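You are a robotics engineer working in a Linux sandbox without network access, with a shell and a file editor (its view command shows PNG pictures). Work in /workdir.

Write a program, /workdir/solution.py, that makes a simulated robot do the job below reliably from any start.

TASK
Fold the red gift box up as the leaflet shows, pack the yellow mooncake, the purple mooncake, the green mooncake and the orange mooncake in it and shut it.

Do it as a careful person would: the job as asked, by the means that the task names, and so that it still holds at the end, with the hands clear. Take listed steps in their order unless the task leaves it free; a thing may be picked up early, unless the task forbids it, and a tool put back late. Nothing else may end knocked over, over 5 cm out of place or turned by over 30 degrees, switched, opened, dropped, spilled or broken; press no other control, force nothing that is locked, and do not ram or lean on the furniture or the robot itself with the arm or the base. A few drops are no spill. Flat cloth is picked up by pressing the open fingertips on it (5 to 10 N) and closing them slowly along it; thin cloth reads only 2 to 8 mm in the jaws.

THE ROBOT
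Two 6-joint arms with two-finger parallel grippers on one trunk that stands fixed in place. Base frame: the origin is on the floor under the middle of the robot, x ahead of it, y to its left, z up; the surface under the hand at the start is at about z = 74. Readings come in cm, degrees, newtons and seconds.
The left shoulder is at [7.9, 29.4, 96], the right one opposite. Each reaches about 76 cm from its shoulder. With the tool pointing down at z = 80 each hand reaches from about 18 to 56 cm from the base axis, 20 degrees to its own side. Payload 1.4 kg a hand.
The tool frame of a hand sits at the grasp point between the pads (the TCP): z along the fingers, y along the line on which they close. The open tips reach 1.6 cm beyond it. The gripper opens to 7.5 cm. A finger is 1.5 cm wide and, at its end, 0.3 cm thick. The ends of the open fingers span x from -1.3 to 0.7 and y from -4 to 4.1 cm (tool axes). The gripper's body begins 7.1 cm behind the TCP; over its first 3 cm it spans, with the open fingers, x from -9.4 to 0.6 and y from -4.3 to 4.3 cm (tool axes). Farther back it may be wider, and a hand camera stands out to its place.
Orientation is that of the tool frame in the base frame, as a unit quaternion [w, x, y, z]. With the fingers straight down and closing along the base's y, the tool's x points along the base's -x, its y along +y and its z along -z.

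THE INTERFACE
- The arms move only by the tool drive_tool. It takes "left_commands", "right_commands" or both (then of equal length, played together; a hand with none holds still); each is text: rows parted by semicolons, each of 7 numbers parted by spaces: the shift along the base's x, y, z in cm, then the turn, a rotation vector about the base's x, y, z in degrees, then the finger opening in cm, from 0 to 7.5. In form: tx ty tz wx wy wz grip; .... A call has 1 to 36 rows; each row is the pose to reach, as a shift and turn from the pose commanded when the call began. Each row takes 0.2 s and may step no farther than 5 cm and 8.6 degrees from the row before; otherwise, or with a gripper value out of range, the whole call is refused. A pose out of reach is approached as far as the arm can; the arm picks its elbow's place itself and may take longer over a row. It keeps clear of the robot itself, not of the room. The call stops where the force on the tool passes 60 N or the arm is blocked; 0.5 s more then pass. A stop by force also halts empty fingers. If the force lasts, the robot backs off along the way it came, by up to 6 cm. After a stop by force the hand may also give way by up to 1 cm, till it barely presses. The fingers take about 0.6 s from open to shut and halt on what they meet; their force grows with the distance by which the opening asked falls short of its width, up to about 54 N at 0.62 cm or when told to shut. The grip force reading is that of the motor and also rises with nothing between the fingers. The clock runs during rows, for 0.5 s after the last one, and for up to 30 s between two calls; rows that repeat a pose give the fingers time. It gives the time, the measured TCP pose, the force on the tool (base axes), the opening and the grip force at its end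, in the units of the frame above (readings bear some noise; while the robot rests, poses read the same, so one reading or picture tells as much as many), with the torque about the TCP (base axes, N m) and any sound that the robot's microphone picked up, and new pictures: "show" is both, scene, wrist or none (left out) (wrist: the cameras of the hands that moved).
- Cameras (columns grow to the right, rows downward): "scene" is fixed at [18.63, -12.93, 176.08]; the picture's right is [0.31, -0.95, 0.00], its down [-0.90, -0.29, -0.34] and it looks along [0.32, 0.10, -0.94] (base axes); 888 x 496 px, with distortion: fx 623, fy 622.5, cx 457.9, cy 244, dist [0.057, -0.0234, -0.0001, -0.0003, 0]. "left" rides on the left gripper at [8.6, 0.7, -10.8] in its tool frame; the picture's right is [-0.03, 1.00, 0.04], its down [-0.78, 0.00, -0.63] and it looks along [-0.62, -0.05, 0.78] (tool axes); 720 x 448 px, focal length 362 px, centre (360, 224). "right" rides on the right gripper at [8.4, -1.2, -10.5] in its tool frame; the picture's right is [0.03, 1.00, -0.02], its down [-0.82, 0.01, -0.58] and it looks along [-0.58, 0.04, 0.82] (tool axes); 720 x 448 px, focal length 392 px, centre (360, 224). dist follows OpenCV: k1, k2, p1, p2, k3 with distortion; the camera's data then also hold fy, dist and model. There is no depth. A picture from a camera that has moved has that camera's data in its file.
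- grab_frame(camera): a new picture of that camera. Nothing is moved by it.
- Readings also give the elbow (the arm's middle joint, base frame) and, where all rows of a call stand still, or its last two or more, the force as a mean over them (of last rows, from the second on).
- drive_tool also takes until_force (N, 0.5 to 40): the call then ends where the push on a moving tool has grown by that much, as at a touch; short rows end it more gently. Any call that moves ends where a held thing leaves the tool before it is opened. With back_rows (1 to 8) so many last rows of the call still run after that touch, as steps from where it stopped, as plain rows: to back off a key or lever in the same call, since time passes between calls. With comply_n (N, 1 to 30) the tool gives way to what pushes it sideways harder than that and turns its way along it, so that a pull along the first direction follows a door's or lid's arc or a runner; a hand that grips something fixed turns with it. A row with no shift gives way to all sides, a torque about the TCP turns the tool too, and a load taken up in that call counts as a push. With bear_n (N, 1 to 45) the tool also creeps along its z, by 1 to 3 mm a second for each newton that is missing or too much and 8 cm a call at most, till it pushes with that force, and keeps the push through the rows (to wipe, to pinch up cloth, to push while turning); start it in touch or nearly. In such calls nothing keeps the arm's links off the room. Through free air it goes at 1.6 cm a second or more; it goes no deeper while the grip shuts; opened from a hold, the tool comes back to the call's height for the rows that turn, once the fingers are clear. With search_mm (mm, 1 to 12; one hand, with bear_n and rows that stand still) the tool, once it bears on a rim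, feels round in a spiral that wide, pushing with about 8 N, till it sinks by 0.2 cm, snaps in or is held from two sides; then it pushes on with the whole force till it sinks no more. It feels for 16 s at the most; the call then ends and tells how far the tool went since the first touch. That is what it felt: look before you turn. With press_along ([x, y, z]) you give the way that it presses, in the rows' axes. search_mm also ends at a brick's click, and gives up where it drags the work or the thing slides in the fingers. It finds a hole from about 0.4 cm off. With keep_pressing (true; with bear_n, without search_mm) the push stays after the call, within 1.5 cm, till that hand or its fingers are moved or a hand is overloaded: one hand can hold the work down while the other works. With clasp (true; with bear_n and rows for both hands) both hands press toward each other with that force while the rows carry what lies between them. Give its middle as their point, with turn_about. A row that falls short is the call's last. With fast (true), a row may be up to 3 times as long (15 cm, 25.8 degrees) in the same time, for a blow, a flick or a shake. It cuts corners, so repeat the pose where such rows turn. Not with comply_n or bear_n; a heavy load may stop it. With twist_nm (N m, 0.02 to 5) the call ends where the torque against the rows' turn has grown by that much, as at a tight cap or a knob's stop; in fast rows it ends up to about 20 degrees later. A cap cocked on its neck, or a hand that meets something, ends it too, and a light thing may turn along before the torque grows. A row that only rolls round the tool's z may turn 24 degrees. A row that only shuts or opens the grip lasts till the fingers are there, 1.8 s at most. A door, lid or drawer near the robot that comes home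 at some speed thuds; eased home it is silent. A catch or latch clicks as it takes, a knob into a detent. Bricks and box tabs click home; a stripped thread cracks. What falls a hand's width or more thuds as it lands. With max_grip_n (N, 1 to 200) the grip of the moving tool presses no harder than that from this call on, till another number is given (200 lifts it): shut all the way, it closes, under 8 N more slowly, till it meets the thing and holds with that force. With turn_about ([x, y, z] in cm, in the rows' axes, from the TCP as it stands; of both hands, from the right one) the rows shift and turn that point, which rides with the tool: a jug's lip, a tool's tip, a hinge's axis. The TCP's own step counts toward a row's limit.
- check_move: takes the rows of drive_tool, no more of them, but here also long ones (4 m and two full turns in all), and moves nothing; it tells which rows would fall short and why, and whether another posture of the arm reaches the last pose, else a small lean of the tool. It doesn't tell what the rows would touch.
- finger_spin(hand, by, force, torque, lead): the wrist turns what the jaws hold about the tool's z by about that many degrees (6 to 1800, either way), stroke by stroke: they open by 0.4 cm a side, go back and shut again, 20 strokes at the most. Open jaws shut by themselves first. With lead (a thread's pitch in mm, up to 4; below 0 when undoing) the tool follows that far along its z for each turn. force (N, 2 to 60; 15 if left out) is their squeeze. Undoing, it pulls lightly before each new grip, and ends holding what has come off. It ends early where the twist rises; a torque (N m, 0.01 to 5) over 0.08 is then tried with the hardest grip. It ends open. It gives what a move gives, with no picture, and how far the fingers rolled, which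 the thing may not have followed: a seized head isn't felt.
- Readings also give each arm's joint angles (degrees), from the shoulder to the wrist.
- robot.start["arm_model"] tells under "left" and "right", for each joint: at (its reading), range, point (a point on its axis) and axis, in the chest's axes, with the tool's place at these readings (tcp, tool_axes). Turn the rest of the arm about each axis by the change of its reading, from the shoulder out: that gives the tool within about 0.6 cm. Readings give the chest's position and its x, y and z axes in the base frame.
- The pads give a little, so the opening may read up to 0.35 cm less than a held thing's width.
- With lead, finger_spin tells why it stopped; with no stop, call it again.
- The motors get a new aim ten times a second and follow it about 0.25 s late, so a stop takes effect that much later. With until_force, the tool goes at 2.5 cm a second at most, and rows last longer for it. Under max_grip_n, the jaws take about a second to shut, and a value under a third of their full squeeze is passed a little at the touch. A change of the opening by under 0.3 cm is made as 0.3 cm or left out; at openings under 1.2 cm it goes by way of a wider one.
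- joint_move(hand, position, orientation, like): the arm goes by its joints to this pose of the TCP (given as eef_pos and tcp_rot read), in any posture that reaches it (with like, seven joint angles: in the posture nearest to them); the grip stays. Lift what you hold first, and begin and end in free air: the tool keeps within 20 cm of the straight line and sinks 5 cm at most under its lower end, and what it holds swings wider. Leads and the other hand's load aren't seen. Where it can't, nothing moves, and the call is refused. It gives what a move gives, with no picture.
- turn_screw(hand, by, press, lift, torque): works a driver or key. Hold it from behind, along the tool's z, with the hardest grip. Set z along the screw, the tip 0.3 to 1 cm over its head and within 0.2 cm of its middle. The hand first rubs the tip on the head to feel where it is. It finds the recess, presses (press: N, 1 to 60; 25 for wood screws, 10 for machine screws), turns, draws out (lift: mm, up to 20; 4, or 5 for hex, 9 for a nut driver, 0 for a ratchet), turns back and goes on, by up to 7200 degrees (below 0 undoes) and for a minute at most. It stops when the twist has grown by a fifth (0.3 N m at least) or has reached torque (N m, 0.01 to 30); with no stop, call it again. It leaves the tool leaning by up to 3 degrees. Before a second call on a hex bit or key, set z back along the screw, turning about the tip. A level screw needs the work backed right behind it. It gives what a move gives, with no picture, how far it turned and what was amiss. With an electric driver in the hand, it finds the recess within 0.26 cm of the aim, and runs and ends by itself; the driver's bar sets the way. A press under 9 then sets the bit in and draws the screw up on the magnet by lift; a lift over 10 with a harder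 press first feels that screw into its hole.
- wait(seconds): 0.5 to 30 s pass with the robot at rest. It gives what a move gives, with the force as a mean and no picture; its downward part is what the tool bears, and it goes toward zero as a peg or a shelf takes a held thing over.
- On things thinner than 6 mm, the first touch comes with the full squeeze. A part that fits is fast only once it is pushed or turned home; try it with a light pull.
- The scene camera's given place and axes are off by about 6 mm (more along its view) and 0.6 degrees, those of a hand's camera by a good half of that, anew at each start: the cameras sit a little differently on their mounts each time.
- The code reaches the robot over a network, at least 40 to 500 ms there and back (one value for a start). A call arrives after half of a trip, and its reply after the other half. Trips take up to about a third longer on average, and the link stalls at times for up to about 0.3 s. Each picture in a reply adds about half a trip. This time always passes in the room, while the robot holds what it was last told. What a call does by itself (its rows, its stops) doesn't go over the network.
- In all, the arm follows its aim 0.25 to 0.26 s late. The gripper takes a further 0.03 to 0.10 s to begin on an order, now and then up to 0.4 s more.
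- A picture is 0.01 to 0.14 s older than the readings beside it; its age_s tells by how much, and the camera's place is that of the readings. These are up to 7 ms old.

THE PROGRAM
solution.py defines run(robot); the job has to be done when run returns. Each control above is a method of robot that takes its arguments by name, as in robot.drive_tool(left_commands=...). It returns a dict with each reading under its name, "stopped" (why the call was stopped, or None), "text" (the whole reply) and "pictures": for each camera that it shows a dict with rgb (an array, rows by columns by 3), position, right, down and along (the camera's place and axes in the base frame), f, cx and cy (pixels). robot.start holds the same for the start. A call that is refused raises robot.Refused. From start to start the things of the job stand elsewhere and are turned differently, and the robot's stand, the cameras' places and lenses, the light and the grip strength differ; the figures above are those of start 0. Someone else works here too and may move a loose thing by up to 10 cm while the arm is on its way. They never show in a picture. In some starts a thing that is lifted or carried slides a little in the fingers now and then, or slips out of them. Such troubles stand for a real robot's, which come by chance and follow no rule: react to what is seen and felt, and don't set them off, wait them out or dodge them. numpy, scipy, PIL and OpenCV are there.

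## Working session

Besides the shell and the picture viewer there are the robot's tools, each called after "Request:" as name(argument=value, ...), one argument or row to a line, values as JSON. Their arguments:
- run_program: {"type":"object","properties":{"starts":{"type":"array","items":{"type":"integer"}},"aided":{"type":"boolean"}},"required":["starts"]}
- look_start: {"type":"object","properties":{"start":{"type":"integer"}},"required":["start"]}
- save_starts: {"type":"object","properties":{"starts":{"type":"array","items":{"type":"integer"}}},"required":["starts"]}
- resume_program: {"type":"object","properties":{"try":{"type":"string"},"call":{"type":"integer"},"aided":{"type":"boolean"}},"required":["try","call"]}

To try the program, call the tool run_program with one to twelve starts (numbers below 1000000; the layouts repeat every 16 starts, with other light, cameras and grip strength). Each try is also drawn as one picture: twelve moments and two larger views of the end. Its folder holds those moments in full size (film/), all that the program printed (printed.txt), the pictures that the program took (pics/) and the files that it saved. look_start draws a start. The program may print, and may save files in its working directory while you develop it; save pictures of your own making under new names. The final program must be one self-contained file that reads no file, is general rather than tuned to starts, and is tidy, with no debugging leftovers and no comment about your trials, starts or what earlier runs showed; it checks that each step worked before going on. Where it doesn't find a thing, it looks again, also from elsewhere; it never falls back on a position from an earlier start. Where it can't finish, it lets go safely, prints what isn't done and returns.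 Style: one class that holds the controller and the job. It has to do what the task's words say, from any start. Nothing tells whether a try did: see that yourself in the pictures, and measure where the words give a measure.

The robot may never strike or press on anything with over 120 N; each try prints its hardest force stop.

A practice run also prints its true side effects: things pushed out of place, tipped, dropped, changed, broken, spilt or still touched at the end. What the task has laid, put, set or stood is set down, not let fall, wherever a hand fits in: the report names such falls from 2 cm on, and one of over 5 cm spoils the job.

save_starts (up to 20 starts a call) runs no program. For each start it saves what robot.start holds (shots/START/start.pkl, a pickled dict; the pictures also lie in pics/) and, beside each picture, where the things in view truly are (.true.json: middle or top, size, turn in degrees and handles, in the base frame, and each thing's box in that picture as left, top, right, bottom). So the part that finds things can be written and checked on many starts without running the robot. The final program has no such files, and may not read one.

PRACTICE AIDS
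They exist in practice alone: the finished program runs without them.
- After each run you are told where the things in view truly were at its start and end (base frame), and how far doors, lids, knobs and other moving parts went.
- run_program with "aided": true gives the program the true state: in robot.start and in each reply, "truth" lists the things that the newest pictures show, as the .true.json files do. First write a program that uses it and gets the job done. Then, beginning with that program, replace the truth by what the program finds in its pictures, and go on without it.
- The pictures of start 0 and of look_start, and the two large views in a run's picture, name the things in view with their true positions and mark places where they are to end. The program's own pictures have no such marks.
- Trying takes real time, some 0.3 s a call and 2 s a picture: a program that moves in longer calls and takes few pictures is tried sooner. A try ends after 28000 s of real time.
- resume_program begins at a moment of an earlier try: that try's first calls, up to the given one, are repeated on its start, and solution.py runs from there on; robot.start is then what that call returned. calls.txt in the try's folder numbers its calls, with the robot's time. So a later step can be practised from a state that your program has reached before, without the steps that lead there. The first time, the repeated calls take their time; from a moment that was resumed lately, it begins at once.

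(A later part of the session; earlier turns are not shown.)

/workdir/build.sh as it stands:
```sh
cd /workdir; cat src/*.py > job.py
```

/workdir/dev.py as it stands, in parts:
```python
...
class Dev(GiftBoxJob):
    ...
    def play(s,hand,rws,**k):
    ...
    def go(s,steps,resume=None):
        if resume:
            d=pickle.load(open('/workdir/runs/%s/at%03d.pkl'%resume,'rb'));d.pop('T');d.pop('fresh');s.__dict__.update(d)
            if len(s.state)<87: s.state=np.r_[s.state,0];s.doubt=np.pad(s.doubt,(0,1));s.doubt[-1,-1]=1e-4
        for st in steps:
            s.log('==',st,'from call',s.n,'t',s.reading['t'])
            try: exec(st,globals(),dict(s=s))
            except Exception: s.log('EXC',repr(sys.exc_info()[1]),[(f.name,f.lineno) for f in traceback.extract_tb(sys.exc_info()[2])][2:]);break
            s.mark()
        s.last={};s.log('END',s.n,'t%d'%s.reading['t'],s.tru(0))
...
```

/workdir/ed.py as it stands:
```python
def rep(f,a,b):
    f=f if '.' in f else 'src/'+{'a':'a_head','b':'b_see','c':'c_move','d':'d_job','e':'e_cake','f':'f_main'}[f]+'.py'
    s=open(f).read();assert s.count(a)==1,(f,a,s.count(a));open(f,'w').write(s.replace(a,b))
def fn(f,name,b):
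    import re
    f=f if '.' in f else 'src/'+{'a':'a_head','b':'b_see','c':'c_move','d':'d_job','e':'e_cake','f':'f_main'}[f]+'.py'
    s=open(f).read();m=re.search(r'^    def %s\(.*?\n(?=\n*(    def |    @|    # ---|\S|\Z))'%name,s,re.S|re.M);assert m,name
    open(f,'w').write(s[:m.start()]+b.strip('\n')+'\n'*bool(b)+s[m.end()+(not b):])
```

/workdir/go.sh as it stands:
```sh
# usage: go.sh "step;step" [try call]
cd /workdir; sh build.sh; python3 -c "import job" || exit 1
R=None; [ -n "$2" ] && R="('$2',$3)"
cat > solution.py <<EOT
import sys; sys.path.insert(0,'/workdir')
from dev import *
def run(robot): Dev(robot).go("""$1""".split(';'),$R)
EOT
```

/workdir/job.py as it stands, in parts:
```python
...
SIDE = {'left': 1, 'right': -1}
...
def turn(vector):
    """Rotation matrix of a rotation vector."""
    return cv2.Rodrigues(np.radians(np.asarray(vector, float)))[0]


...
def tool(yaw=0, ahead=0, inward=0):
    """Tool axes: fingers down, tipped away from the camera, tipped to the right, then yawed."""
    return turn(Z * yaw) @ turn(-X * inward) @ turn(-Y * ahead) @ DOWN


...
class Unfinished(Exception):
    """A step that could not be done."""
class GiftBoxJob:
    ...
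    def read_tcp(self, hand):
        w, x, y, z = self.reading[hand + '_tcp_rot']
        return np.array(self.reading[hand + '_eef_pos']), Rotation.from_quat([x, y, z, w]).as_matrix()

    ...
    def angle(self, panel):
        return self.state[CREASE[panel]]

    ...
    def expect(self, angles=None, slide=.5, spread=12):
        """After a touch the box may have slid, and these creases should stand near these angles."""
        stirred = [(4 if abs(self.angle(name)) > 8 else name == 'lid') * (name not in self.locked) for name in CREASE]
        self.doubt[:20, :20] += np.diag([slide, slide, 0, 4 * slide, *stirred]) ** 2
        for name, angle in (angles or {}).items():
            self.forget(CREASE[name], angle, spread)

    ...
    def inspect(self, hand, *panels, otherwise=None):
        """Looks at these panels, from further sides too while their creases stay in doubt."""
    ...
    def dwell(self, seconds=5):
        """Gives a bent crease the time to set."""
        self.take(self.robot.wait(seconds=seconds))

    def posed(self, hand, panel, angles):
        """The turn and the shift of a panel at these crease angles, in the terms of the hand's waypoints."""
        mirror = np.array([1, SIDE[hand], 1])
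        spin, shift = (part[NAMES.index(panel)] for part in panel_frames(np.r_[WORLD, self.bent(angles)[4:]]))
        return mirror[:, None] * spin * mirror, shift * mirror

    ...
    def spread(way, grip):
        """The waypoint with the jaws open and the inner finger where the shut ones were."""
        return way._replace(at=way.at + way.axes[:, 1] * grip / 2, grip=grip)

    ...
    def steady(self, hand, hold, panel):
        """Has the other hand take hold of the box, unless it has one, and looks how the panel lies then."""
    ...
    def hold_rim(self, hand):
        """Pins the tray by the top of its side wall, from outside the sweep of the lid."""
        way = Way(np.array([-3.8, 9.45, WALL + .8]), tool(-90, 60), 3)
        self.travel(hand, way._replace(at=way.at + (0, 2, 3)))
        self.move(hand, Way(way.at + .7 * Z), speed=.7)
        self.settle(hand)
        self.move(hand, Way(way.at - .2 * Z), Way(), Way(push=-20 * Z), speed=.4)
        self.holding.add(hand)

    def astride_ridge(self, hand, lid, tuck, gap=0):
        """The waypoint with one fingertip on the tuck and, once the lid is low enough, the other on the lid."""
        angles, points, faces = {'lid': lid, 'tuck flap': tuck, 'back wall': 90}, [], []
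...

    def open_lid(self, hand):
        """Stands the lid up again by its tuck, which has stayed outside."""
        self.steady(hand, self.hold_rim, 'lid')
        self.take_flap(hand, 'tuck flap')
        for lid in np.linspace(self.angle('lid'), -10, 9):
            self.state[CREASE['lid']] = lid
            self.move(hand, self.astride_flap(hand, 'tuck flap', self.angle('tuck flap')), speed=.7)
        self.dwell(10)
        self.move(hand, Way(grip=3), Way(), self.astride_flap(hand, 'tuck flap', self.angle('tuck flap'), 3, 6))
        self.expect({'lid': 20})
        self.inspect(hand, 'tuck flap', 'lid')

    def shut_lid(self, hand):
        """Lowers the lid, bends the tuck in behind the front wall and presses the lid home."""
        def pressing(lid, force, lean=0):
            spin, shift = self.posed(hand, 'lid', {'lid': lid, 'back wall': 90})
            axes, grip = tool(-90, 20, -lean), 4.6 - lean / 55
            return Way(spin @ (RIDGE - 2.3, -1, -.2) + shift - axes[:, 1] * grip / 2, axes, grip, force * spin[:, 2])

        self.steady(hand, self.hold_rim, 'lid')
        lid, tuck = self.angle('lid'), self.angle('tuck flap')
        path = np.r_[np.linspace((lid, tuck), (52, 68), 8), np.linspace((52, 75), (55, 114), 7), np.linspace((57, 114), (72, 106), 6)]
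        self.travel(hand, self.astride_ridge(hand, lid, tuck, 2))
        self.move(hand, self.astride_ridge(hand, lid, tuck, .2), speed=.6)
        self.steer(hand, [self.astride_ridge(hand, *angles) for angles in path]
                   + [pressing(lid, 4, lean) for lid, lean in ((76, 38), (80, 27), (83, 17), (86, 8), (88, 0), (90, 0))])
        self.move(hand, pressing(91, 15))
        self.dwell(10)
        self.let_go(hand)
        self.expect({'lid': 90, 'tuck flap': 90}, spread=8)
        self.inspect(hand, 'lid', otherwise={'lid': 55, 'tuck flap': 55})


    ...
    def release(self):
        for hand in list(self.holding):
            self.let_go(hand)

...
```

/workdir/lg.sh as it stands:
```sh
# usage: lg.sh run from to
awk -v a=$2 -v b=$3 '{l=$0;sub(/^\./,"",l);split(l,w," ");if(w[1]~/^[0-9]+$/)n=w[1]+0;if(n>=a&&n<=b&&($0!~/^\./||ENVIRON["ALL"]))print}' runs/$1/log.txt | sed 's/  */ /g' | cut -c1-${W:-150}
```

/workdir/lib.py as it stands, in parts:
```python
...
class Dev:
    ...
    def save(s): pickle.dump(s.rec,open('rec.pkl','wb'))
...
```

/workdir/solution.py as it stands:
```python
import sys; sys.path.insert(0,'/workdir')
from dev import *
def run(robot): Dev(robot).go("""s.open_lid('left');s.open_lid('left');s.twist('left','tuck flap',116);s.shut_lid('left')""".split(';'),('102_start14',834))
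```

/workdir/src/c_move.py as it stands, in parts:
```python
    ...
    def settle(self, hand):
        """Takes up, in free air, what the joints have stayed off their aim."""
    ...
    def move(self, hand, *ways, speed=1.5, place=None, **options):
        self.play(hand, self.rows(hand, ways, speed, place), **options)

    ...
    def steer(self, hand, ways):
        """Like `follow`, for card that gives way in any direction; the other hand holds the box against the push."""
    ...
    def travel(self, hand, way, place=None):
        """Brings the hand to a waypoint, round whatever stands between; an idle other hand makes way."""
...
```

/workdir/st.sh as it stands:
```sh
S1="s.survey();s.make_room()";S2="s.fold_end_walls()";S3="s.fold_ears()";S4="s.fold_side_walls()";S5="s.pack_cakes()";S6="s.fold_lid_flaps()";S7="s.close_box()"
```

```bash
cd /workdir && python3 - <<'E'
from ed import *
fn('d','open_lid','''    def open_lid(self, hand):
        """Stands the lid up again, with a finger's pad under the tuck that has stayed outside."""
        def under(lid, gap=0, away=0):
            spin, shift = self.posed(hand, 'tuck flap', {'lid': lid})
            axes = turn(-Y * min(lid + self.angle('tuck flap'), 85)) @ tool(-90, 72)
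            push = spin[:, 2] * min(0, lid - 50) / 25 * (gap <= 0)
            return self.spread(Way(spin @ (RIDGE + 3.3, 5.5 + away, CARD + gap) + shift, axes, push=push), 5)

        self.steady(hand, self.hold_rim, 'lid')
        start = self.angle('lid')
        self.travel(hand, under(start, 1.5, 6))
        self.settle(hand)
        self.move(hand, under(start, 1.5), speed=1)
        self.move(hand, *map(under, np.linspace(start, -18, 9)), speed=.7)
        self.dwell(10)
        self.move(hand, under(0, 1), under(10, 1.5), under(10, 1.5, 6))
        self.expect({'lid': 10, 'tuck flap': 50})
        self.inspect(hand, 'tuck flap', 'lid')
''')
rep('d',"""        self.move(hand, Way(way.at - .2 * Z), Way(), Way(push=-20 * Z), speed=.4)
        self.holding.add(hand)
""","""        self.move(hand, Way(way.at - .2 * Z), Way(), Way(push=-20 * Z), speed=.4)
        self.holding.add(hand)
        if self.tip(hand)[0][2] < WALL - 2:
            raise Unfinished(f'the {hand} hand has slipped off the wall')
""")
E
. ./st.sh; sh go.sh "s.open_lid('left');s.release();s.shut_lid('left')" 102_start14 834
```

```text
(no output)
```

Request:
resume_program(
  try="102_start14",
  call=834,
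  aided=true,
)

```text
start 14: the program ran to its end; ended at 1557 s after 92 calls; force stops 1, the hardest at 77 N; side effects: none; picture: runs/122_start14/film.png
truly, at the start (base frame, cm): red gift box middle [40.5, 7.6, 73.6], turned -72.0 degrees; yellow mooncake middle [30.8, 35.0, 74.8], turned 172.0 degrees; red gift box inside top [40.9, 7.7, 73.8], turned -72.0 degrees; purple mooncake middle [48.5, 38.0, 74.8], turned -158.0 degrees; green mooncake middle [60.0, -24.8, 74.8], turned -163.0 degrees; orange mooncake middle [37.1, -24.3, 74.8], turned 81.0 degrees; red gift box left front ear middle [27.7, 16.4, 73.6], turned to -0.0 degrees (shut 90.0, open 0.0); red gift box left outer wall middle [36.4, 19.9, 73.6], turned to 0.0 degrees (shut 90.0, open 0.0); red gift box left wall top middle [35.3, 23.3, 73.6], turned to 0.0 degrees (shut 90.0, open 0.0); red gift box front wall middle [31.5, 4.6, 73.6], turned to 0.0 degrees (shut 90.0, open 0.0); red gift box left inner wall middle [34.3, 26.5, 73.6], turned to 0.0 degrees (shut 90.0, open 0.0); red gift box right front ear middle [35.5, -7.1, 73.6], turned to -0.0 degrees (shut 90.0, open 0.0); red gift box left back ear middle [45.6, 22.3, 73.6], turned to 0.0 degrees (shut 90.0, open 0.0); red gift box back wall middle [49.6, 10.6, 73.6], turned to -0.0 degrees (shut 90.0, open 0.0); red gift box right outer wall middle [44.6, -4.7, 73.6], turned to 0.0 degrees (shut 90.0, open 0.0); red gift box right wall top middle [45.7, -8.0, 73.6], turned to 0.0 degrees (shut 90.0, open 0.0)
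truly, at the end (base frame, cm): red gift box middle [50.4, 1.5, 73.6], turned -106.0 degrees; yellow mooncake middle [48.7, 6.5, 75.1], turned 74.0 degrees; red gift box inside top [50.7, 1.4, 73.8], turned -106.0 degrees; purple mooncake middle [54.2, 4.3, 75.1], turned 164.0 degrees; green mooncake middle [46.6, -1.7, 75.1], turned 163.0 degrees; orange mooncake middle [52.4, -3.0, 75.1], turned -17.0 degrees; red gift box front wall middle [44.2, 3.3, 76.8], turned to 89.7 degrees (shut 90.0, open 0.0); red gift box tuck flap middle [44.5, 3.2, 76.7], turned to 88.1 degrees (shut 90.0, open 0.0); red gift box lid middle [50.4, 1.5, 79.7], turned to 91.5 degrees (shut 90.0, open 0.0); red gift box right outer wall middle [47.6, -8.0, 76.8], turned to 89.6 degrees (shut 90.0, open 0.0); red gift box right inner wall middle [47.8, -7.3, 76.8], turned to 89.0 degrees (shut 90.0, open 0.0); red gift box right lid wing middle [48.0, -6.7, 77.4], turned to 95.9 degrees (shut 90.0, open 0.0); red gift box right wall top middle [47.7, -7.7, 79.9], turned to 90.4 degrees (shut 90.0, open 0.0); red gift box left wall top middle [53.0, 10.6, 80.0], turned to 88.4 degrees (shut 90.0, open 0.0); red gift box left lid wing middle [52.8, 9.6, 77.4], turned to 95.9 degrees (shut 90.0, open 0.0); red gift box left outer wall middle [53.1, 10.9, 76.8], turned to 89.6 degrees (shut 90.0, open 0.0)
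truly, parts that move: red gift box left front ear turns from 90 (shut) to 0 (open) degrees: -0 at the start, -0 to 89.6 on the way, 89.6 at the end; red gift box left outer wall turns from 90 (shut) to 0 (open) degrees: 0 at the start, 0 to 89.6 on the way, 89.6 at the end; red gift box left wall top turns from 90 (shut) to 0 (open) degrees: 0 at the start, 0 to 88.6 on the way, 88.4 at the end; red gift box front wall turns from 90 (shut) to 0 (open) degrees: 0 at the start, 0 to 91.1 on the way, 89.7 at the end; red gift box left inner wall turns from 90 (shut) to 0 (open) degrees: 0 at the start, 0 to 90.9 on the way, 90.9 at the end; red gift box right front ear turns from 90 (shut) to 0 (open) degrees: -0 at the start, -0 to -0 on the way, -0 at the end; red gift box left back ear turns from 90 (shut) to 0 (open) degrees: 0 at the start, 0 to 0 on the way, 0 at the end; red gift box back wall turns from 90 (shut) to 0 (open) degrees: -0 at the start, -0 to 90.4 on the way, 89 at the end
```

```bash
cd /workdir && W=110 sh lg.sh 122_start14 834 1000 | grep -v "settle" | awk '!/steer r/ || /box/ || NR%8==0' | sed 's/lfe=.*//' | head -60
```

```text
 835 travel l -6.4,11.7,11.9 e -0.3,0.2,-1.4 w5.0 LIM4 
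 840 open_lid l -5.5,5.5,14.0 e 0.6,-0.0,0.7 w5.0 LIM4 box(44.5 0.6 73.6 7 t0) tf=59 lid=53
 841 open_lid l 11.9,5.6,24.4 e 1.6,0.1,2.0 w5.0 LIM4 box(50.2 1.7 73.6 -15 t0) tf=37 lid=2
 843 open_lid l 2.2,11.5,22.1 e 0.4,-0.0,1.1 w5.0 tf=51 lid=18
 846 OBS ls 0.31 -5.5,-0.1,-0.2,16.8 fw=89 bw=90? lid=10?(18) tf=50? 
NOTE refind 846
 849 OBS ls 0.89 0.3,0.4,-0.2,0.6 fw=89 bw=88 lid=18 tf=51? 
 849 OBS ls 0.37 -11.2,2.3,-0.2,7.8 fw=89 bw=90? lid=10?(18) tf=50? 
 852 OBS ls 0.83 0.3,0.1,-0.3,0.5 fw=89 bw=88 lid=18 tf=54 
== s.release() from call 852 t 1471.1
 853 let_go r -8.5,16.8,8.7 e 0.9,-1.5,1.2 w3.0 
== s.shut_lid('left') from call 853 t 1474.7
 856 OBS ls 0.84 0.0,0.1,-0.3,0.2 fw=89 bw=90 lid=16 tf=54? 
 857 travel r -3.3,9.7,11.6 e 0.5,-1.7,1.5 w3.0 
 858 hold_rim r -2.7,7.6,9.2 e 1.1,-1.9,1.4 w3.0 
 863 hold_rim r -3.8,9.8,6.3 e 0.0,0.3,-0.6 w3.0 
 866 OBS ls 0.85 0.3,0.0,-0.3,0.4 fw=89 bw=89 lid=17 tf=54? 
 867 travel l 2.4,0.2,20.6 e 0.3,-0.1,-0.5 w5.3 card:-0.0 LIM34 
 868 shut_lid l 1.5,-0.6,18.8 e -0.4,0.1,-0.8 w5.3 LIM34 tf=71 lid=27
 870 steer l 1.3,-0.8,19.0 e -0.5,-0.1,-0.4 w5.3 LIM34 tf=65
 872 steer l 0.2,-0.5,17.4 e -0.7,0.4,-1.3 w5.3 LIM34 lid=36
 873 steer r -4.1,9.8,6.3 e -0.0,0.4,-0.6 w3.0 
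 874 steer l -0.2,-0.8,17.3 e -0.3,0.2,-0.5 w5.3 LIM34 
 876 steer l -0.5,-1.0,17.2 e 0.1,0.1,0.3 w5.3 LIM34 
 878 steer l -1.4,-1.1,16.4 e -0.1,0.1,0.5 w5.3 LIM34 lid=37
 880 steer l -2.6,-1.1,14.5 e -0.8,0.3,-0.2 w5.0 LIM34 tf=72 lid=45
 881 steer r -4.3,9.7,6.2 e -0.2,0.3,-0.7 w3.0 
 882 steer l -3.1,-1.2,13.5 e 0.3,-0.2,-0.4 w5.0 LIM4 tf=69 lid=49
 884 steer l -3.7,-1.3,12.5 e 0.2,-0.3,-0.5 w5.0 lid=54
 886 steer l -3.3,-1.1,13.1 e 0.6,-0.1,0.3 w5.0 tf=78 lid=50
 888 steer l -3.4,-1.1,12.6 e 0.4,-0.1,0.1 w4.7 tf=83
 889 steer r -4.3,9.7,6.2 e -0.2,0.3,-0.7 w3.0 
 890 steer l -3.5,-1.0,12.4 e 0.2,-0.0,0.1 w4.4 tf=86 lid=52
 892 steer l -3.3,-1.0,12.4 e 0.3,0.0,0.3 w4.4 tf=92
 894 steer l -2.8,-1.1,12.3 e 0.7,-0.1,0.4 w4.1 tf=105
 896 steer l -2.8,-1.1,12.4 e 0.6,-0.1,0.6 w3.9 tf=109
 897 steer r -4.4,9.6,6.3 e -0.2,0.2,-0.6 w3.0 
 898 steer l -2.4,-1.0,12.6 e 0.9,-0.0,1.0 w3.6 tf=116 lid=50 bw=89
 900 steer l -2.7,-1.1,12.0 e 0.7,-0.1,0.8 w3.5 lid=54
 902 steer l -3.6,-1.1,10.8 e 0.1,-0.1,0.1 w3.5 tf=109 lid=60
 904 steer l -3.6,-1.1,10.5 e 0.4,-0.1,0.3 w3.9 
 905 steer r -4.3,9.7,6.3 e -0.2,0.3,-0.6 w3.0 
 906 steer l -3.8,-1.1,10.3 e 0.4,-0.1,0.6 w3.9 
 908 steer l -4.5,-1.0,8.4 e -0.1,0.0,-0.7 w3.9 tf=101 lid=71
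 910 steer l -4.6,-1.0,7.9 e -0.1,0.0,-0.7 w3.9 lid=74
 912 steer l -6.2,-0.9,6.4 e -1.3,0.1,-1.7 w3.9 tf=96 lid=83
 913 steer r -3.9,9.7,6.4 e 0.2,0.3,-0.5 w3.0 
 914 steer l -6.5,-0.9,6.5 e -1.1,0.1,-1.2 w4.2 
 916 steer l -6.6,-0.9,6.7 e -0.8,0.1,-0.7 w4.2 lid=85
 918 steer l -6.6,-0.9,6.6 e -0.7,0.1,-0.6 w4.5 tf=93
 920 steer l -6.3,-1.0,6.9 e -0.2,0.0,-0.3 w4.5 lid=87
 921 steer r -4.1,9.8,6.2 e -0.0,0.4,-0.7 w3.0 
 922 steer l -6.4,-1.0,6.9 e -0.3,0.0,0.1 w4.5 
 924 shut_lid l -6.5,-0.8,5.8 e -0.4,0.2,-0.9 w4.5 tf=88 lid=92
 !! {'stopped': 'stopped in row 11 (right hand): the force on the tool passed its limit at 77 N (the readings 
 926 let_go l -6.1,-0.8,8.2 e 0.0,0.0,0.0 w4.5 lwt=88
EXC Unfinished('the left hand was stopped: stopped in row 11 (right hand): the force on the tool passed its li
END 926 t1557 box(50.4 1.5 73.6 -16 t0) yel[-3.0 4.3 1.5] gre[-2.8 -4.1 1.5] ora[3.2 -3.8 1.5] row=90 riw=89 r
```

```bash
cd /workdir && grep '!!' runs/122_start14/log.txt | cut -c1-500; tail -4 runs/122_start14/joints.txt; grep -h "force on the tool passed" runs/*/log.txt | grep '!!' | cut -c1-140 | tail -8; ls runs/122_start14/film | tail -3
```

```text
   !! {'stopped': 'stopped in row 11 (right hand): the force on the tool passed its limit at 77 N (the readings are from after the stop); the commanded pose is now the measured one', 'stops so far': '1, the hardest at 77 N'}
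922 steer left -32.32 49.44 -20.55 -33.24 -20.87 -69.8 -32.5 49.5 -20.9 -32.1 -20.6 -70.0 0.97 1.0 0.14 -0.67 -1.0 -0.97 -0.5 0.6 -0.1
923 steer right 17.32 30.24 35.4 -108.75 47.28 40.72 17.5 30.4 38.1 -113.1 45.6 40.5 -0.77 1.0 1.0 -1.0 -1.0 0.77 0.0 0.0 -20.0
924 shut_lid left -32.32 49.55 -20.35 -33.56 -20.87 -69.8 -32.5 50.4 -20.0 -33.5 -20.2 -70.0 0.97 1.0 0.65 -1.0 -1.0 -0.96 0.3 -0.1 -15.0
926 let_go left -32.2 48.1 -21.3 -31.3 -20.7 -70.2 -32.2 48.1 -21.3 -31.3 -20.7 -70.2 1.0 -1.0 -1.0 1.0 -1.0 -1.0 0.0 0.0 0.0
   !! {'stopped': 'stopped in row 2 (left hand): the force on the tool passed its limit at 66 N (the readings are from after the stop); the 
   !! {'stopped': 'stopped in row 4 (left hand): the force on the tool passed its limit at 63 N (the readings are from after the stop); the 
   !! {'stopped': 'stopped in row 4 (left hand): the force on the tool passed its limit at 62 N (the readings are from after the stop); the 
   !! {'stopped': 'stopped in row 2 (left hand): the force on the tool passed its limit at 90 N (the readings are from after the stop); the 
   !! {'stopped': 'stopped in row 5 (right hand): the force on the tool passed its limit at 62 N (the readings are from after the stop); the
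   !! {'stopped': 'stopped in row 7 (right hand): the force on the tool passed its limit at 71 N (the readings are from after the stop); the
   !! {'stopped': 'stopped in row 7 (right hand): the force on the tool passed its limit at 71 N (the readings are from after the stop); the
   !! {'stopped': 'stopped in row 11 (right hand): the force on the tool passed its limit at 77 N (the readings are from after the stop); th
09_1488s.png
10_1488s.png
11_1557s.png
```

```bash
cd /workdir && python3 - <<'E'
from PIL import Image
im=Image.open('runs/122_start14/film.png');print(im.size);im.crop((0,600,1280,1000)).save('v/m.png')
E
```

```text
(1280, 1000)
```

View /workdir/v/m.png

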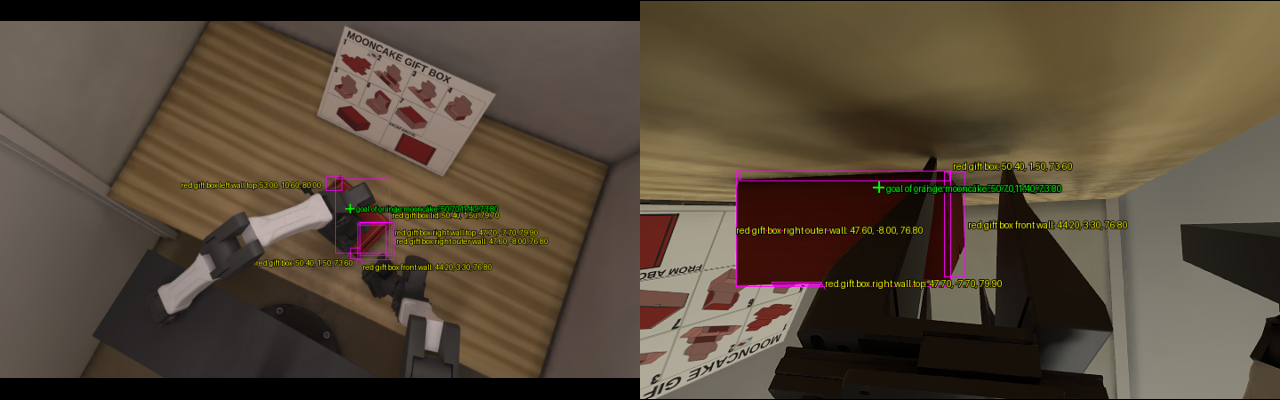

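```bash
cd /workdir && python3 - <<'E'
from ed import *
rep('d',"way = Way(np.array([-3.8, 9.45, WALL + .8]), tool(-90, 60), 3)","way = Way(np.array([-3.3, 9.1, WALL + .8]), tool(-90, 60), 4)")
rep('d',"""        self.steer(hand, [self.astride_ridge(hand, *angles) for angles in path]
                   + [pressing(lid, 4, lean) for lid, lean in ((76, 38), (80, 27), (83, 17), (86, 8), (88, 0), (90, 0))])
""","""        self.steer(hand, [self.astride_ridge(hand, *angles) for angles in path])
        self.move(hand, pressing(74, 3, 40), speed=.7)
        self.release()
        self.move(hand, *(pressing(lid, 4, lean) for lid, lean in ((80, 27), (83, 17), (86, 8), (88, 0), (90, 0))), speed=.4)
""")
rep('d',"""        self.travel(hand, under(start, 1.5, 6))
        self.settle(hand)
        self.move(hand, under(start, 1.5), speed=1)
        self.move(hand, *map(under, np.linspace(start, -18, 9)), speed=.7)
""","""        self.travel(hand, under(start, 2.7, 6))
        self.settle(hand)
        self.move(hand, under(start, 2.7), under(start), speed=.7)
        self.steer(hand, map(under, np.linspace(start, -14, 10)))
""")
rep('d',"CARD + gap) + shift, axes, push=push), 5)","CARD + gap) + shift, axes, push=push), 5.5)")
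E
. ./st.sh; sh go.sh "s.release();s.open_lid('left');s.release();s.shut_lid('left')" 102_start14 834
```

```text
(no output)
```

Request:
resume_program(
  try="102_start14",
  call=834,
  aided=true,
)

```text
start 14: the program ran to its end; ended at 1431 s after 11 calls; force stops 0; side effects: none; picture: runs/123_start14/film.png
truly, at the start (base frame, cm): red gift box middle [40.5, 7.6, 73.6], turned -72.0 degrees; yellow mooncake middle [30.8, 35.0, 74.8], turned 172.0 degrees; red gift box inside top [40.9, 7.7, 73.8], turned -72.0 degrees; purple mooncake middle [48.5, 38.0, 74.8], turned -158.0 degrees; green mooncake middle [60.0, -24.8, 74.8], turned -163.0 degrees; orange mooncake middle [37.1, -24.3, 74.8], turned 81.0 degrees; red gift box left front ear middle [27.7, 16.4, 73.6], turned to -0.0 degrees (shut 90.0, open 0.0); red gift box left outer wall middle [36.4, 19.9, 73.6], turned to 0.0 degrees (shut 90.0, open 0.0); red gift box left wall top middle [35.3, 23.3, 73.6], turned to 0.0 degrees (shut 90.0, open 0.0); red gift box front wall middle [31.5, 4.6, 73.6], turned to 0.0 degrees (shut 90.0, open 0.0); red gift box left inner wall middle [34.3, 26.5, 73.6], turned to 0.0 degrees (shut 90.0, open 0.0); red gift box right front ear middle [35.5, -7.1, 73.6], turned to -0.0 degrees (shut 90.0, open 0.0); red gift box left back ear middle [45.6, 22.3, 73.6], turned to 0.0 degrees (shut 90.0, open 0.0); red gift box back wall middle [49.6, 10.6, 73.6], turned to -0.0 degrees (shut 90.0, open 0.0); red gift box right outer wall middle [44.6, -4.7, 73.6], turned to 0.0 degrees (shut 90.0, open 0.0); red gift box right wall top middle [45.7, -8.0, 73.6], turned to 0.0 degrees (shut 90.0, open 0.0)
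truly, at the end (base frame, cm): red gift box middle [45.1, 3.6, 73.6], turned -87.0 degrees; yellow mooncake middle [41.9, 7.7, 75.1], turned 94.0 degrees; green mooncake middle [42.8, -0.9, 75.1], turned -176.0 degrees; orange mooncake middle [48.6, -0.1, 75.1], turned 3.0 degrees; red gift box right wall top middle [45.7, -5.9, 79.9], turned to 90.1 degrees (shut 90.0, open 0.0); red gift box right outer wall middle [45.7, -6.2, 76.8], turned to 89.6 degrees (shut 90.0, open 0.0); red gift box right inner wall middle [45.7, -5.5, 76.8], turned to 89.2 degrees (shut 90.0, open 0.0); red gift box right lid wing middle [45.4, -4.8, 81.6], turned to 96.7 degrees (shut 90.0, open 0.0); red gift box front wall middle [38.8, 3.2, 76.8], turned to 90.7 degrees (shut 90.0, open 0.0); red gift box tuck flap middle [38.4, 3.2, 86.1], turned to 51.2 degrees (shut 90.0, open 0.0); red gift box lid middle [46.3, 3.7, 83.4], turned to 55.1 degrees (shut 90.0, open 0.0); red gift box back wall middle [51.5, 4.0, 76.8], turned to 90.8 degrees (shut 90.0, open 0.0); red gift box left lid wing middle [44.3, 12.0, 81.6], turned to 96.9 degrees (shut 90.0, open 0.0); red gift box left wall top middle [44.6, 13.1, 80.0], turned to 88.6 degrees (shut 90.0, open 0.0); red gift box left outer wall middle [44.5, 13.5, 76.8], turned to 89.6 degrees (shut 90.0, open 0.0); red gift box left inner wall middle [44.6, 12.8, 76.9], turned to 90.8 degrees (shut 90.0, open 0.0)
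truly, parts that move: red gift box left front ear turns from 90 (shut) to 0 (open) degrees: -0 at the start, -0 to -0 on the way, -0 at the end; red gift box left outer wall turns from 90 (shut) to 0 (open) degrees: 0 at the start, 0 to 89.6 on the way, 89.6 at the end; red gift box left wall top turns from 90 (shut) to 0 (open) degrees: 0 at the start, 0 to 88.6 on the way, 88.6 at the end; red gift box front wall turns from 90 (shut) to 0 (open) degrees: 0 at the start, 0 to 91.1 on the way, 90.7 at the end; red gift box left inner wall turns from 90 (shut) to 0 (open) degrees: 0 at the start, 0 to 90.8 on the way, 90.8 at the end; red gift box right front ear turns from 90 (shut) to 0 (open) degrees: -0 at the start, -0 to -0 on the way, -0 at the end; red gift box left back ear turns from 90 (shut) to 0 (open) degrees: 0 at the start, 0 to 0 on the way, 0 at the end; red gift box back wall turns from 90 (shut) to 0 (open) degrees: -0 at the start, -0 to 91 on the way, 90.8 at the end
```

```bash
cd /workdir && W=110 sh lg.sh 123_start14 834 1000 | grep -v "settle" | awk '!/steer/ || /box/ || (/=/ && /steer l/)' | sed 's/lfe=.*//' | head -60
```

```text
 835 let_go r -7.1,13.7,8.8 e 1.2,-1.2,1.3 w3.0 box(44.9 2.9 73.6 3 t0) rwt=90
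== s.open_lid('left') from call 835 t 1419.8
 838 OBS ls 0.86 -0.4,-0.1,-0.2,-0.1 fw=89 bw=90 lid=55 tf=57(51) 
 839 travel r -1.5,9.3,12.0 e 1.8,-1.8,1.9 w4.0 
 840 hold_rim r -2.0,7.9,9.4 e 1.3,-1.2,1.6 w4.0 box(45.1 3.6 73.6 3 t0) lid=61
 !! {'stopped': 'stopped in row 11 (right hand): the arm was blocked; the commanded pose is now the measured o
 845 hold_rim r -4.7,10.4,3.9 e 0.0,0.0,0.0 w4.0 
EXC Unfinished('the right hand was stopped: stopped in row 11 (right hand): the arm was blocked; the commanded
END 845 t1430 box(45.1 3.6 73.6 3 t0) yel[-3.0 4.3 1.5] gre[-2.5 -4.4 1.5] ora[3.3 -3.9 1.5] row=90 riw=89 rwt
```

```bash
cd /workdir && for r in 102_start14 102_start13 102_start10 102_start9 102_start1; do grep -n " r " runs/$r/log.txt | tail -2 | cut -c1-100; done; head -3 runs/123_start14/joints.txt; grep "^796" runs/102_start14/joints.txt; grep "^899" runs/121_start14/joints.txt
```

```text
756: 795 settle r -3.8,9.5,7.7 e 0.0,0.0,-0.1 w3.0   
757: 796 hold_rim r -3.8,9.7,6.2 e 0.0,0.3,-0.7 w3.0   
734: 771 hold_rim r -3.7,9.6,6.4 e 0.1,0.2,-0.5 w3.0   
770: 810 let_go r -3.4,12.4,13.2 e 0.5,0.0,0.3 w3.0   
776: 814 hold_rim r -4.0,9.5,6.6 e -0.2,0.0,-0.3 w3.0   
814: 856 let_go r -3.8,11.6,13.5 e 0.2,-0.3,0.5 w3.0   
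714: 747 hold_rim r -3.7,9.6,6.5 e 0.1,0.2,-0.4 w3.0   
750: 786 let_go r -3.6,12.1,13.1 e 0.2,-0.2,0.1 w3.0   
799: 841 hold_rim r -4.3,9.7,6.5 e -0.5,0.2,-0.4 w3.0   box(45.2 0.5 73.3 -12 t0)
837: 883 let_go r -3.8,12.3,13.2 e 0.5,-0.2,0.2 w3.0   
835 let_go right 5.47 25.3 35.46 -66.35 59.74 86.19 5.7 25.9 34.2 -69.0 64.5 85.0 -1.0 -1.0 1.0 1.0 1.0 1.0 0.0 0.0 0.0
836 travel left -8.18 -5.78 28.49 -49.17 -31.63 -40.86 -8.5 -5.3 28.7 -50.9 -31.4 -40.2 1.0 1.0 -1.0 1.0 -1.0 -0.26 0.0 0.0 0.0
839 travel right 12.71 29.12 21.81 -67.45 58.54 73.54 13.2 29.7 20.4 -73.6 63.5 70.8 1.0 1.0 -1.0 -1.0 -1.0 -1.0 0.0 0.0 0.0
796 hold_rim right 14.41 30.59 29.55 -80.49 57.8 69.06 14.5 31.3 29.4 -80.4 56.3 69.3 1.0 1.0 0.16 -1.0 -1.0 0.74 0.0 0.0 -20.0
899 steer right 14.41 30.59 29.55 -80.49 57.8 69.06 14.1 36.1 32.0 -77.0 47.7 69.5 1.0 1.0 0.16 -1.0 -1.0 0.74 0.5 0.1 -20.0
```

```bash
cd /workdir && python3 - <<'E'
from ed import *
rep('dev.py',"            if len(s.state)<87: s.state=np.r_[s.state,0];s.doubt=np.pad(s.doubt,(0,1));s.doubt[-1,-1]=1e-4\n","            for h in SIDE: s.commanded[h]=s.read_tcp(h)\n            for h in SIDE: s.play(h,[(s.aim[h],s.grip[h],s.push[h])]*2)\n")
E
```

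```text
(no output)
```

Request:
resume_program(
  try="102_start14",
  call=834,
  aided=true,
)

```text
start 14: the program ran to its end; ended at 1562 s after 113 calls; force stops 0; side effects: none; picture: runs/124_start14/film.png
truly, at the start (base frame, cm): red gift box middle [40.5, 7.6, 73.6], turned -72.0 degrees; yellow mooncake middle [30.8, 35.0, 74.8], turned 172.0 degrees; red gift box inside top [40.9, 7.7, 73.8], turned -72.0 degrees; purple mooncake middle [48.5, 38.0, 74.8], turned -158.0 degrees; green mooncake middle [60.0, -24.8, 74.8], turned -163.0 degrees; orange mooncake middle [37.1, -24.3, 74.8], turned 81.0 degrees; red gift box left front ear middle [27.7, 16.4, 73.6], turned to -0.0 degrees (shut 90.0, open 0.0); red gift box left outer wall middle [36.4, 19.9, 73.6], turned to 0.0 degrees (shut 90.0, open 0.0); red gift box left wall top middle [35.3, 23.3, 73.6], turned to 0.0 degrees (shut 90.0, open 0.0); red gift box front wall middle [31.5, 4.6, 73.6], turned to 0.0 degrees (shut 90.0, open 0.0); red gift box left inner wall middle [34.3, 26.5, 73.6], turned to 0.0 degrees (shut 90.0, open 0.0); red gift box right front ear middle [35.5, -7.1, 73.6], turned to -0.0 degrees (shut 90.0, open 0.0); red gift box left back ear middle [45.6, 22.3, 73.6], turned to 0.0 degrees (shut 90.0, open 0.0); red gift box back wall middle [49.6, 10.6, 73.6], turned to -0.0 degrees (shut 90.0, open 0.0); red gift box right outer wall middle [44.6, -4.7, 73.6], turned to 0.0 degrees (shut 90.0, open 0.0); red gift box right wall top middle [45.7, -8.0, 73.6], turned to 0.0 degrees (shut 90.0, open 0.0)
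truly, at the end (base frame, cm): red gift box right wall top middle [44.9, -7.8, 79.9], turned to 93.8 degrees (shut 90.0, open 0.0); red gift box right lid wing middle [44.9, -6.7, 77.4], turned to 96.8 degrees (shut 90.0, open 0.0); red gift box right outer wall middle [44.9, -8.2, 76.8], turned to 89.6 degrees (shut 90.0, open 0.0); red gift box right inner wall middle [44.9, -7.5, 76.8], turned to 85.6 degrees (shut 90.0, open 0.0); red gift box lid middle [44.5, 1.7, 79.7], turned to 91.4 degrees (shut 90.0, open 0.0); red gift box front wall middle [38.0, 1.4, 76.8], turned to 89.5 degrees (shut 90.0, open 0.0); red gift box tuck flap middle [38.3, 1.4, 76.7], turned to 88.2 degrees (shut 90.0, open 0.0); red gift box left wall top middle [44.0, 11.2, 80.0], turned to 88.5 degrees (shut 90.0, open 0.0); red gift box back wall middle [50.8, 2.0, 76.8], turned to 90.8 degrees (shut 90.0, open 0.0); red gift box left outer wall middle [44.0, 11.5, 76.8], turned to 89.6 degrees (shut 90.0, open 0.0); red gift box left lid wing middle [44.1, 10.1, 77.4], turned to 96.2 degrees (shut 90.0, open 0.0); red gift box left inner wall middle [44.0, 10.8, 76.9], turned to 90.8 degrees (shut 90.0, open 0.0); leaflet middle [84.5, 4.0, 86.8], turned -90.0 degrees
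truly, parts that move: red gift box left front ear turns from 90 (shut) to 0 (open) degrees: -0 at the start, -0 to -0 on the way, -0 at the end; red gift box left outer wall turns from 90 (shut) to 0 (open) degrees: 0 at the start, 0 to 89.6 on the way, 89.6 at the end; red gift box left wall top turns from 90 (shut) to 0 (open) degrees: 0 at the start, 0 to 88.6 on the way, 88.5 at the end; red gift box front wall turns from 90 (shut) to 0 (open) degrees: 0 at the start, 0 to 91.1 on the way, 89.5 at the end; red gift box left inner wall turns from 90 (shut) to 0 (open) degrees: 0 at the start, 0 to 90.8 on the way, 90.8 at the end; red gift box right front ear turns from 90 (shut) to 0 (open) degrees: -0 at the start, -0 to -0 on the way, -0 at the end; red gift box left back ear turns from 90 (shut) to 0 (open) degrees: 0 at the start, 0 to 0 on the way, 0 at the end; red gift box back wall turns from 90 (shut) to 0 (open) degrees: -0 at the start, -0 to 91.2 on the way, 90.8 at the end
```

```bash
cd /workdir && W=110 sh lg.sh 124_start14 834 1000 | grep -v "settle" | awk '!/steer/ || /box/ || (/=/ && /steer l/)' | sed 's/lfe=.*//' | head -60
```

```text
 835 go l -8.4,17.0,18.4 e 0.1,-0.2,0.3 w7.5 
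 836 go r -8.6,12.9,0.4 e -3.7,3.6,-6.5 w3.0 
== s.release() from call 836 t 1418.3
 837 let_go r -8.6,15.3,7.0 e -0.2,0.2,-0.4 w3.0 
== s.open_lid('left') from call 837 t 1421.7
 840 OBS ls 0.87 -0.3,0.2,-0.2,-0.4 fw=89 bw=90 lid=56 tf=57(51) 
 842 hold_rim r -3.5,8.9,7.6 e -0.2,-0.2,-0.2 w4.0 
 845 hold_rim r -3.7,9.3,6.3 e -0.4,0.2,-0.6 w4.0 
 848 OBS ls 0.84 0.3,0.0,-0.2,-0.3 fw=89 bw=91 lid=55 tf=55(51) 
 849 travel l -6.4,11.3,12.0 e -0.6,-0.2,-0.4 w5.5 LIM4 riw=86 rwt=95
 854 open_lid l -6.4,5.7,15.3 e 0.4,0.2,0.4 w5.5 LIM4 lid=48
 858 steer l -5.5,5.4,17.3 e 0.5,-0.1,0.7 w5.5 LIM4 lid=41
 860 steer l -4.6,5.5,18.2 e 0.2,0.0,0.0 w5.5 LIM4 lid=38
 862 steer l -3.4,5.5,19.7 e 0.2,0.0,0.1 w5.5 LIM4 lid=31
 864 steer l -1.8,5.5,20.9 e -0.0,0.0,0.1 w5.5 tf=47 lid=25
 866 steer l 0.2,5.5,22.0 e 0.0,-0.0,0.2 w5.5 lid=18
 868 steer l 2.3,5.4,22.6 e 0.1,-0.1,0.2 w5.5 lid=11
 870 steer l 4.7,5.3,22.8 e 0.2,-0.2,-0.1 w5.5 lid=4 bw=89
 872 steer l 6.8,5.3,22.8 e 0.1,-0.2,-0.2 w5.5 lid=-3
 874 steer l 9.1,5.3,22.6 e 0.3,-0.2,-0.2 w5.5 lid=-11
 877 open_lid l 1.8,11.5,21.4 e 0.4,-0.0,0.4 w5.5 tf=51 lid=4
 880 OBS ls 0.78 -0.3,0.3,-0.2,-0.5 fw=89 bw=91 lid=1(4) tf=57(51) 
== s.release() from call 880 t 1480.3
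 881 let_go r -3.2,11.7,13.1 e 0.2,-0.1,0.3 w4.0 
== s.shut_lid('left') from call 881 t 1484.4
 884 OBS ls 0.83 0.1,0.0,-0.2,-0.1 fw=89 bw=90 lid=2 tf=53 
 886 hold_rim r -3.5,9.1,7.7 e -0.2,0.0,-0.1 w4.0 
 890 hold_rim r -3.4,9.2,6.3 e -0.1,0.1,-0.6 w4.0 
 893 OBS ls 0.86 0.3,-0.2,-0.2,-0.0 fw=89 bw=90 lid=3 tf=53 
 894 travel l 5.8,0.3,21.8 e -0.2,-0.1,-0.4 w5.3 LIM34 
 895 shut_lid l 6.1,-1.2,20.9 e 0.2,-0.4,0.1 w5.3 LIM3 
 897 steer l 5.9,-1.2,19.7 e 0.1,-0.2,-1.0 w5.3 LIM3 tf=55 lid=9
 899 steer l 3.4,-1.1,20.2 e -0.7,-0.1,0.2 w5.3 LIM34 lid=13
 901 steer l 2.1,-1.2,19.4 e -0.3,-0.2,0.2 w5.3 tf=59 lid=16
 903 steer l 0.5,-1.1,18.3 e -0.2,-0.1,0.0 w5.3 tf=61 lid=23
 905 steer l -0.9,-1.0,16.9 e -0.2,0.0,-0.1 w5.3 tf=65 lid=30
 907 steer l -2.0,-0.9,15.6 e -0.1,0.1,-0.0 w5.0 tf=70 lid=35
 909 steer l -2.9,-0.9,14.3 e 0.1,0.1,0.1 w5.0 lid=42
 911 steer l -4.0,-0.8,12.9 e -0.1,0.2,-0.0 w5.0 lid=50
 913 steer l -3.9,-0.8,12.5 e -0.1,0.2,-0.2 w5.0 tf=76
 915 steer l -3.8,-0.7,12.5 e -0.0,0.3,-0.0 w4.7 tf=82
 917 steer l -3.5,-0.8,12.3 e 0.2,0.2,0.1 w4.4 tf=92
 919 steer l -3.5,-0.8,12.2 e 0.1,0.2,0.1 w4.4 tf=95
 921 steer l -3.4,-0.8,12.0 e 0.1,0.2,0.1 w4.1 tf=101 lid=52
 923 steer l -3.1,-0.8,12.1 e 0.3,0.2,0.4 w3.8 tf=108
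 925 steer l -2.7,-0.8,12.2 e 0.6,0.2,0.7 w3.5 tf=116
 931 steer l -3.9,-1.3,9.8 e 0.1,-0.3,-0.4 w3.6 rlw=100 tf=114 lid=63
 933 steer l -4.1,-1.2,9.4 e 0.1,-0.2,-0.3 w3.7 lid=65
 935 steer l -4.3,-1.3,8.9 e 0.1,-0.3,-0.2 w3.8 rlw=104 lid=67
 937 steer l -4.5,-1.3,8.5 e 0.1,-0.3,-0.1 w3.8 rlw=107 tf=112
 939 shut_lid l -4.9,-1.2,8.4 e -0.1,-0.2,0.0 w3.8 rlw=111 tf=103
 940 let_go r -3.2,11.2,13.2 e 0.2,-0.2,0.4 w4.0 rlw=97
 941 shut_lid l -6.1,-1.0,6.2 e 0.0,-0.0,-0.6 w4.7 tf=88 lid=91
 942 shut_lid l -6.0,-0.9,6.0 e 0.1,0.1,-0.6 w4.7 
 944 let_go l -6.0,-0.3,14.2 e 0.0,-0.5,0.4 w4.7 
 947 OBS ls 0.77 0.5,-0.1,-0.2,-0.6 fw=89 bw=92 lid=84(91) tf=87 
END 947 t1561 box(44.4 1.7 73.6 3 t0) yel[-2.9 4.4 1.5] gre[-2.6 -4.1 1.5] ora[3.2 -3.8 1.5] row=90 riw=86 rwt
```

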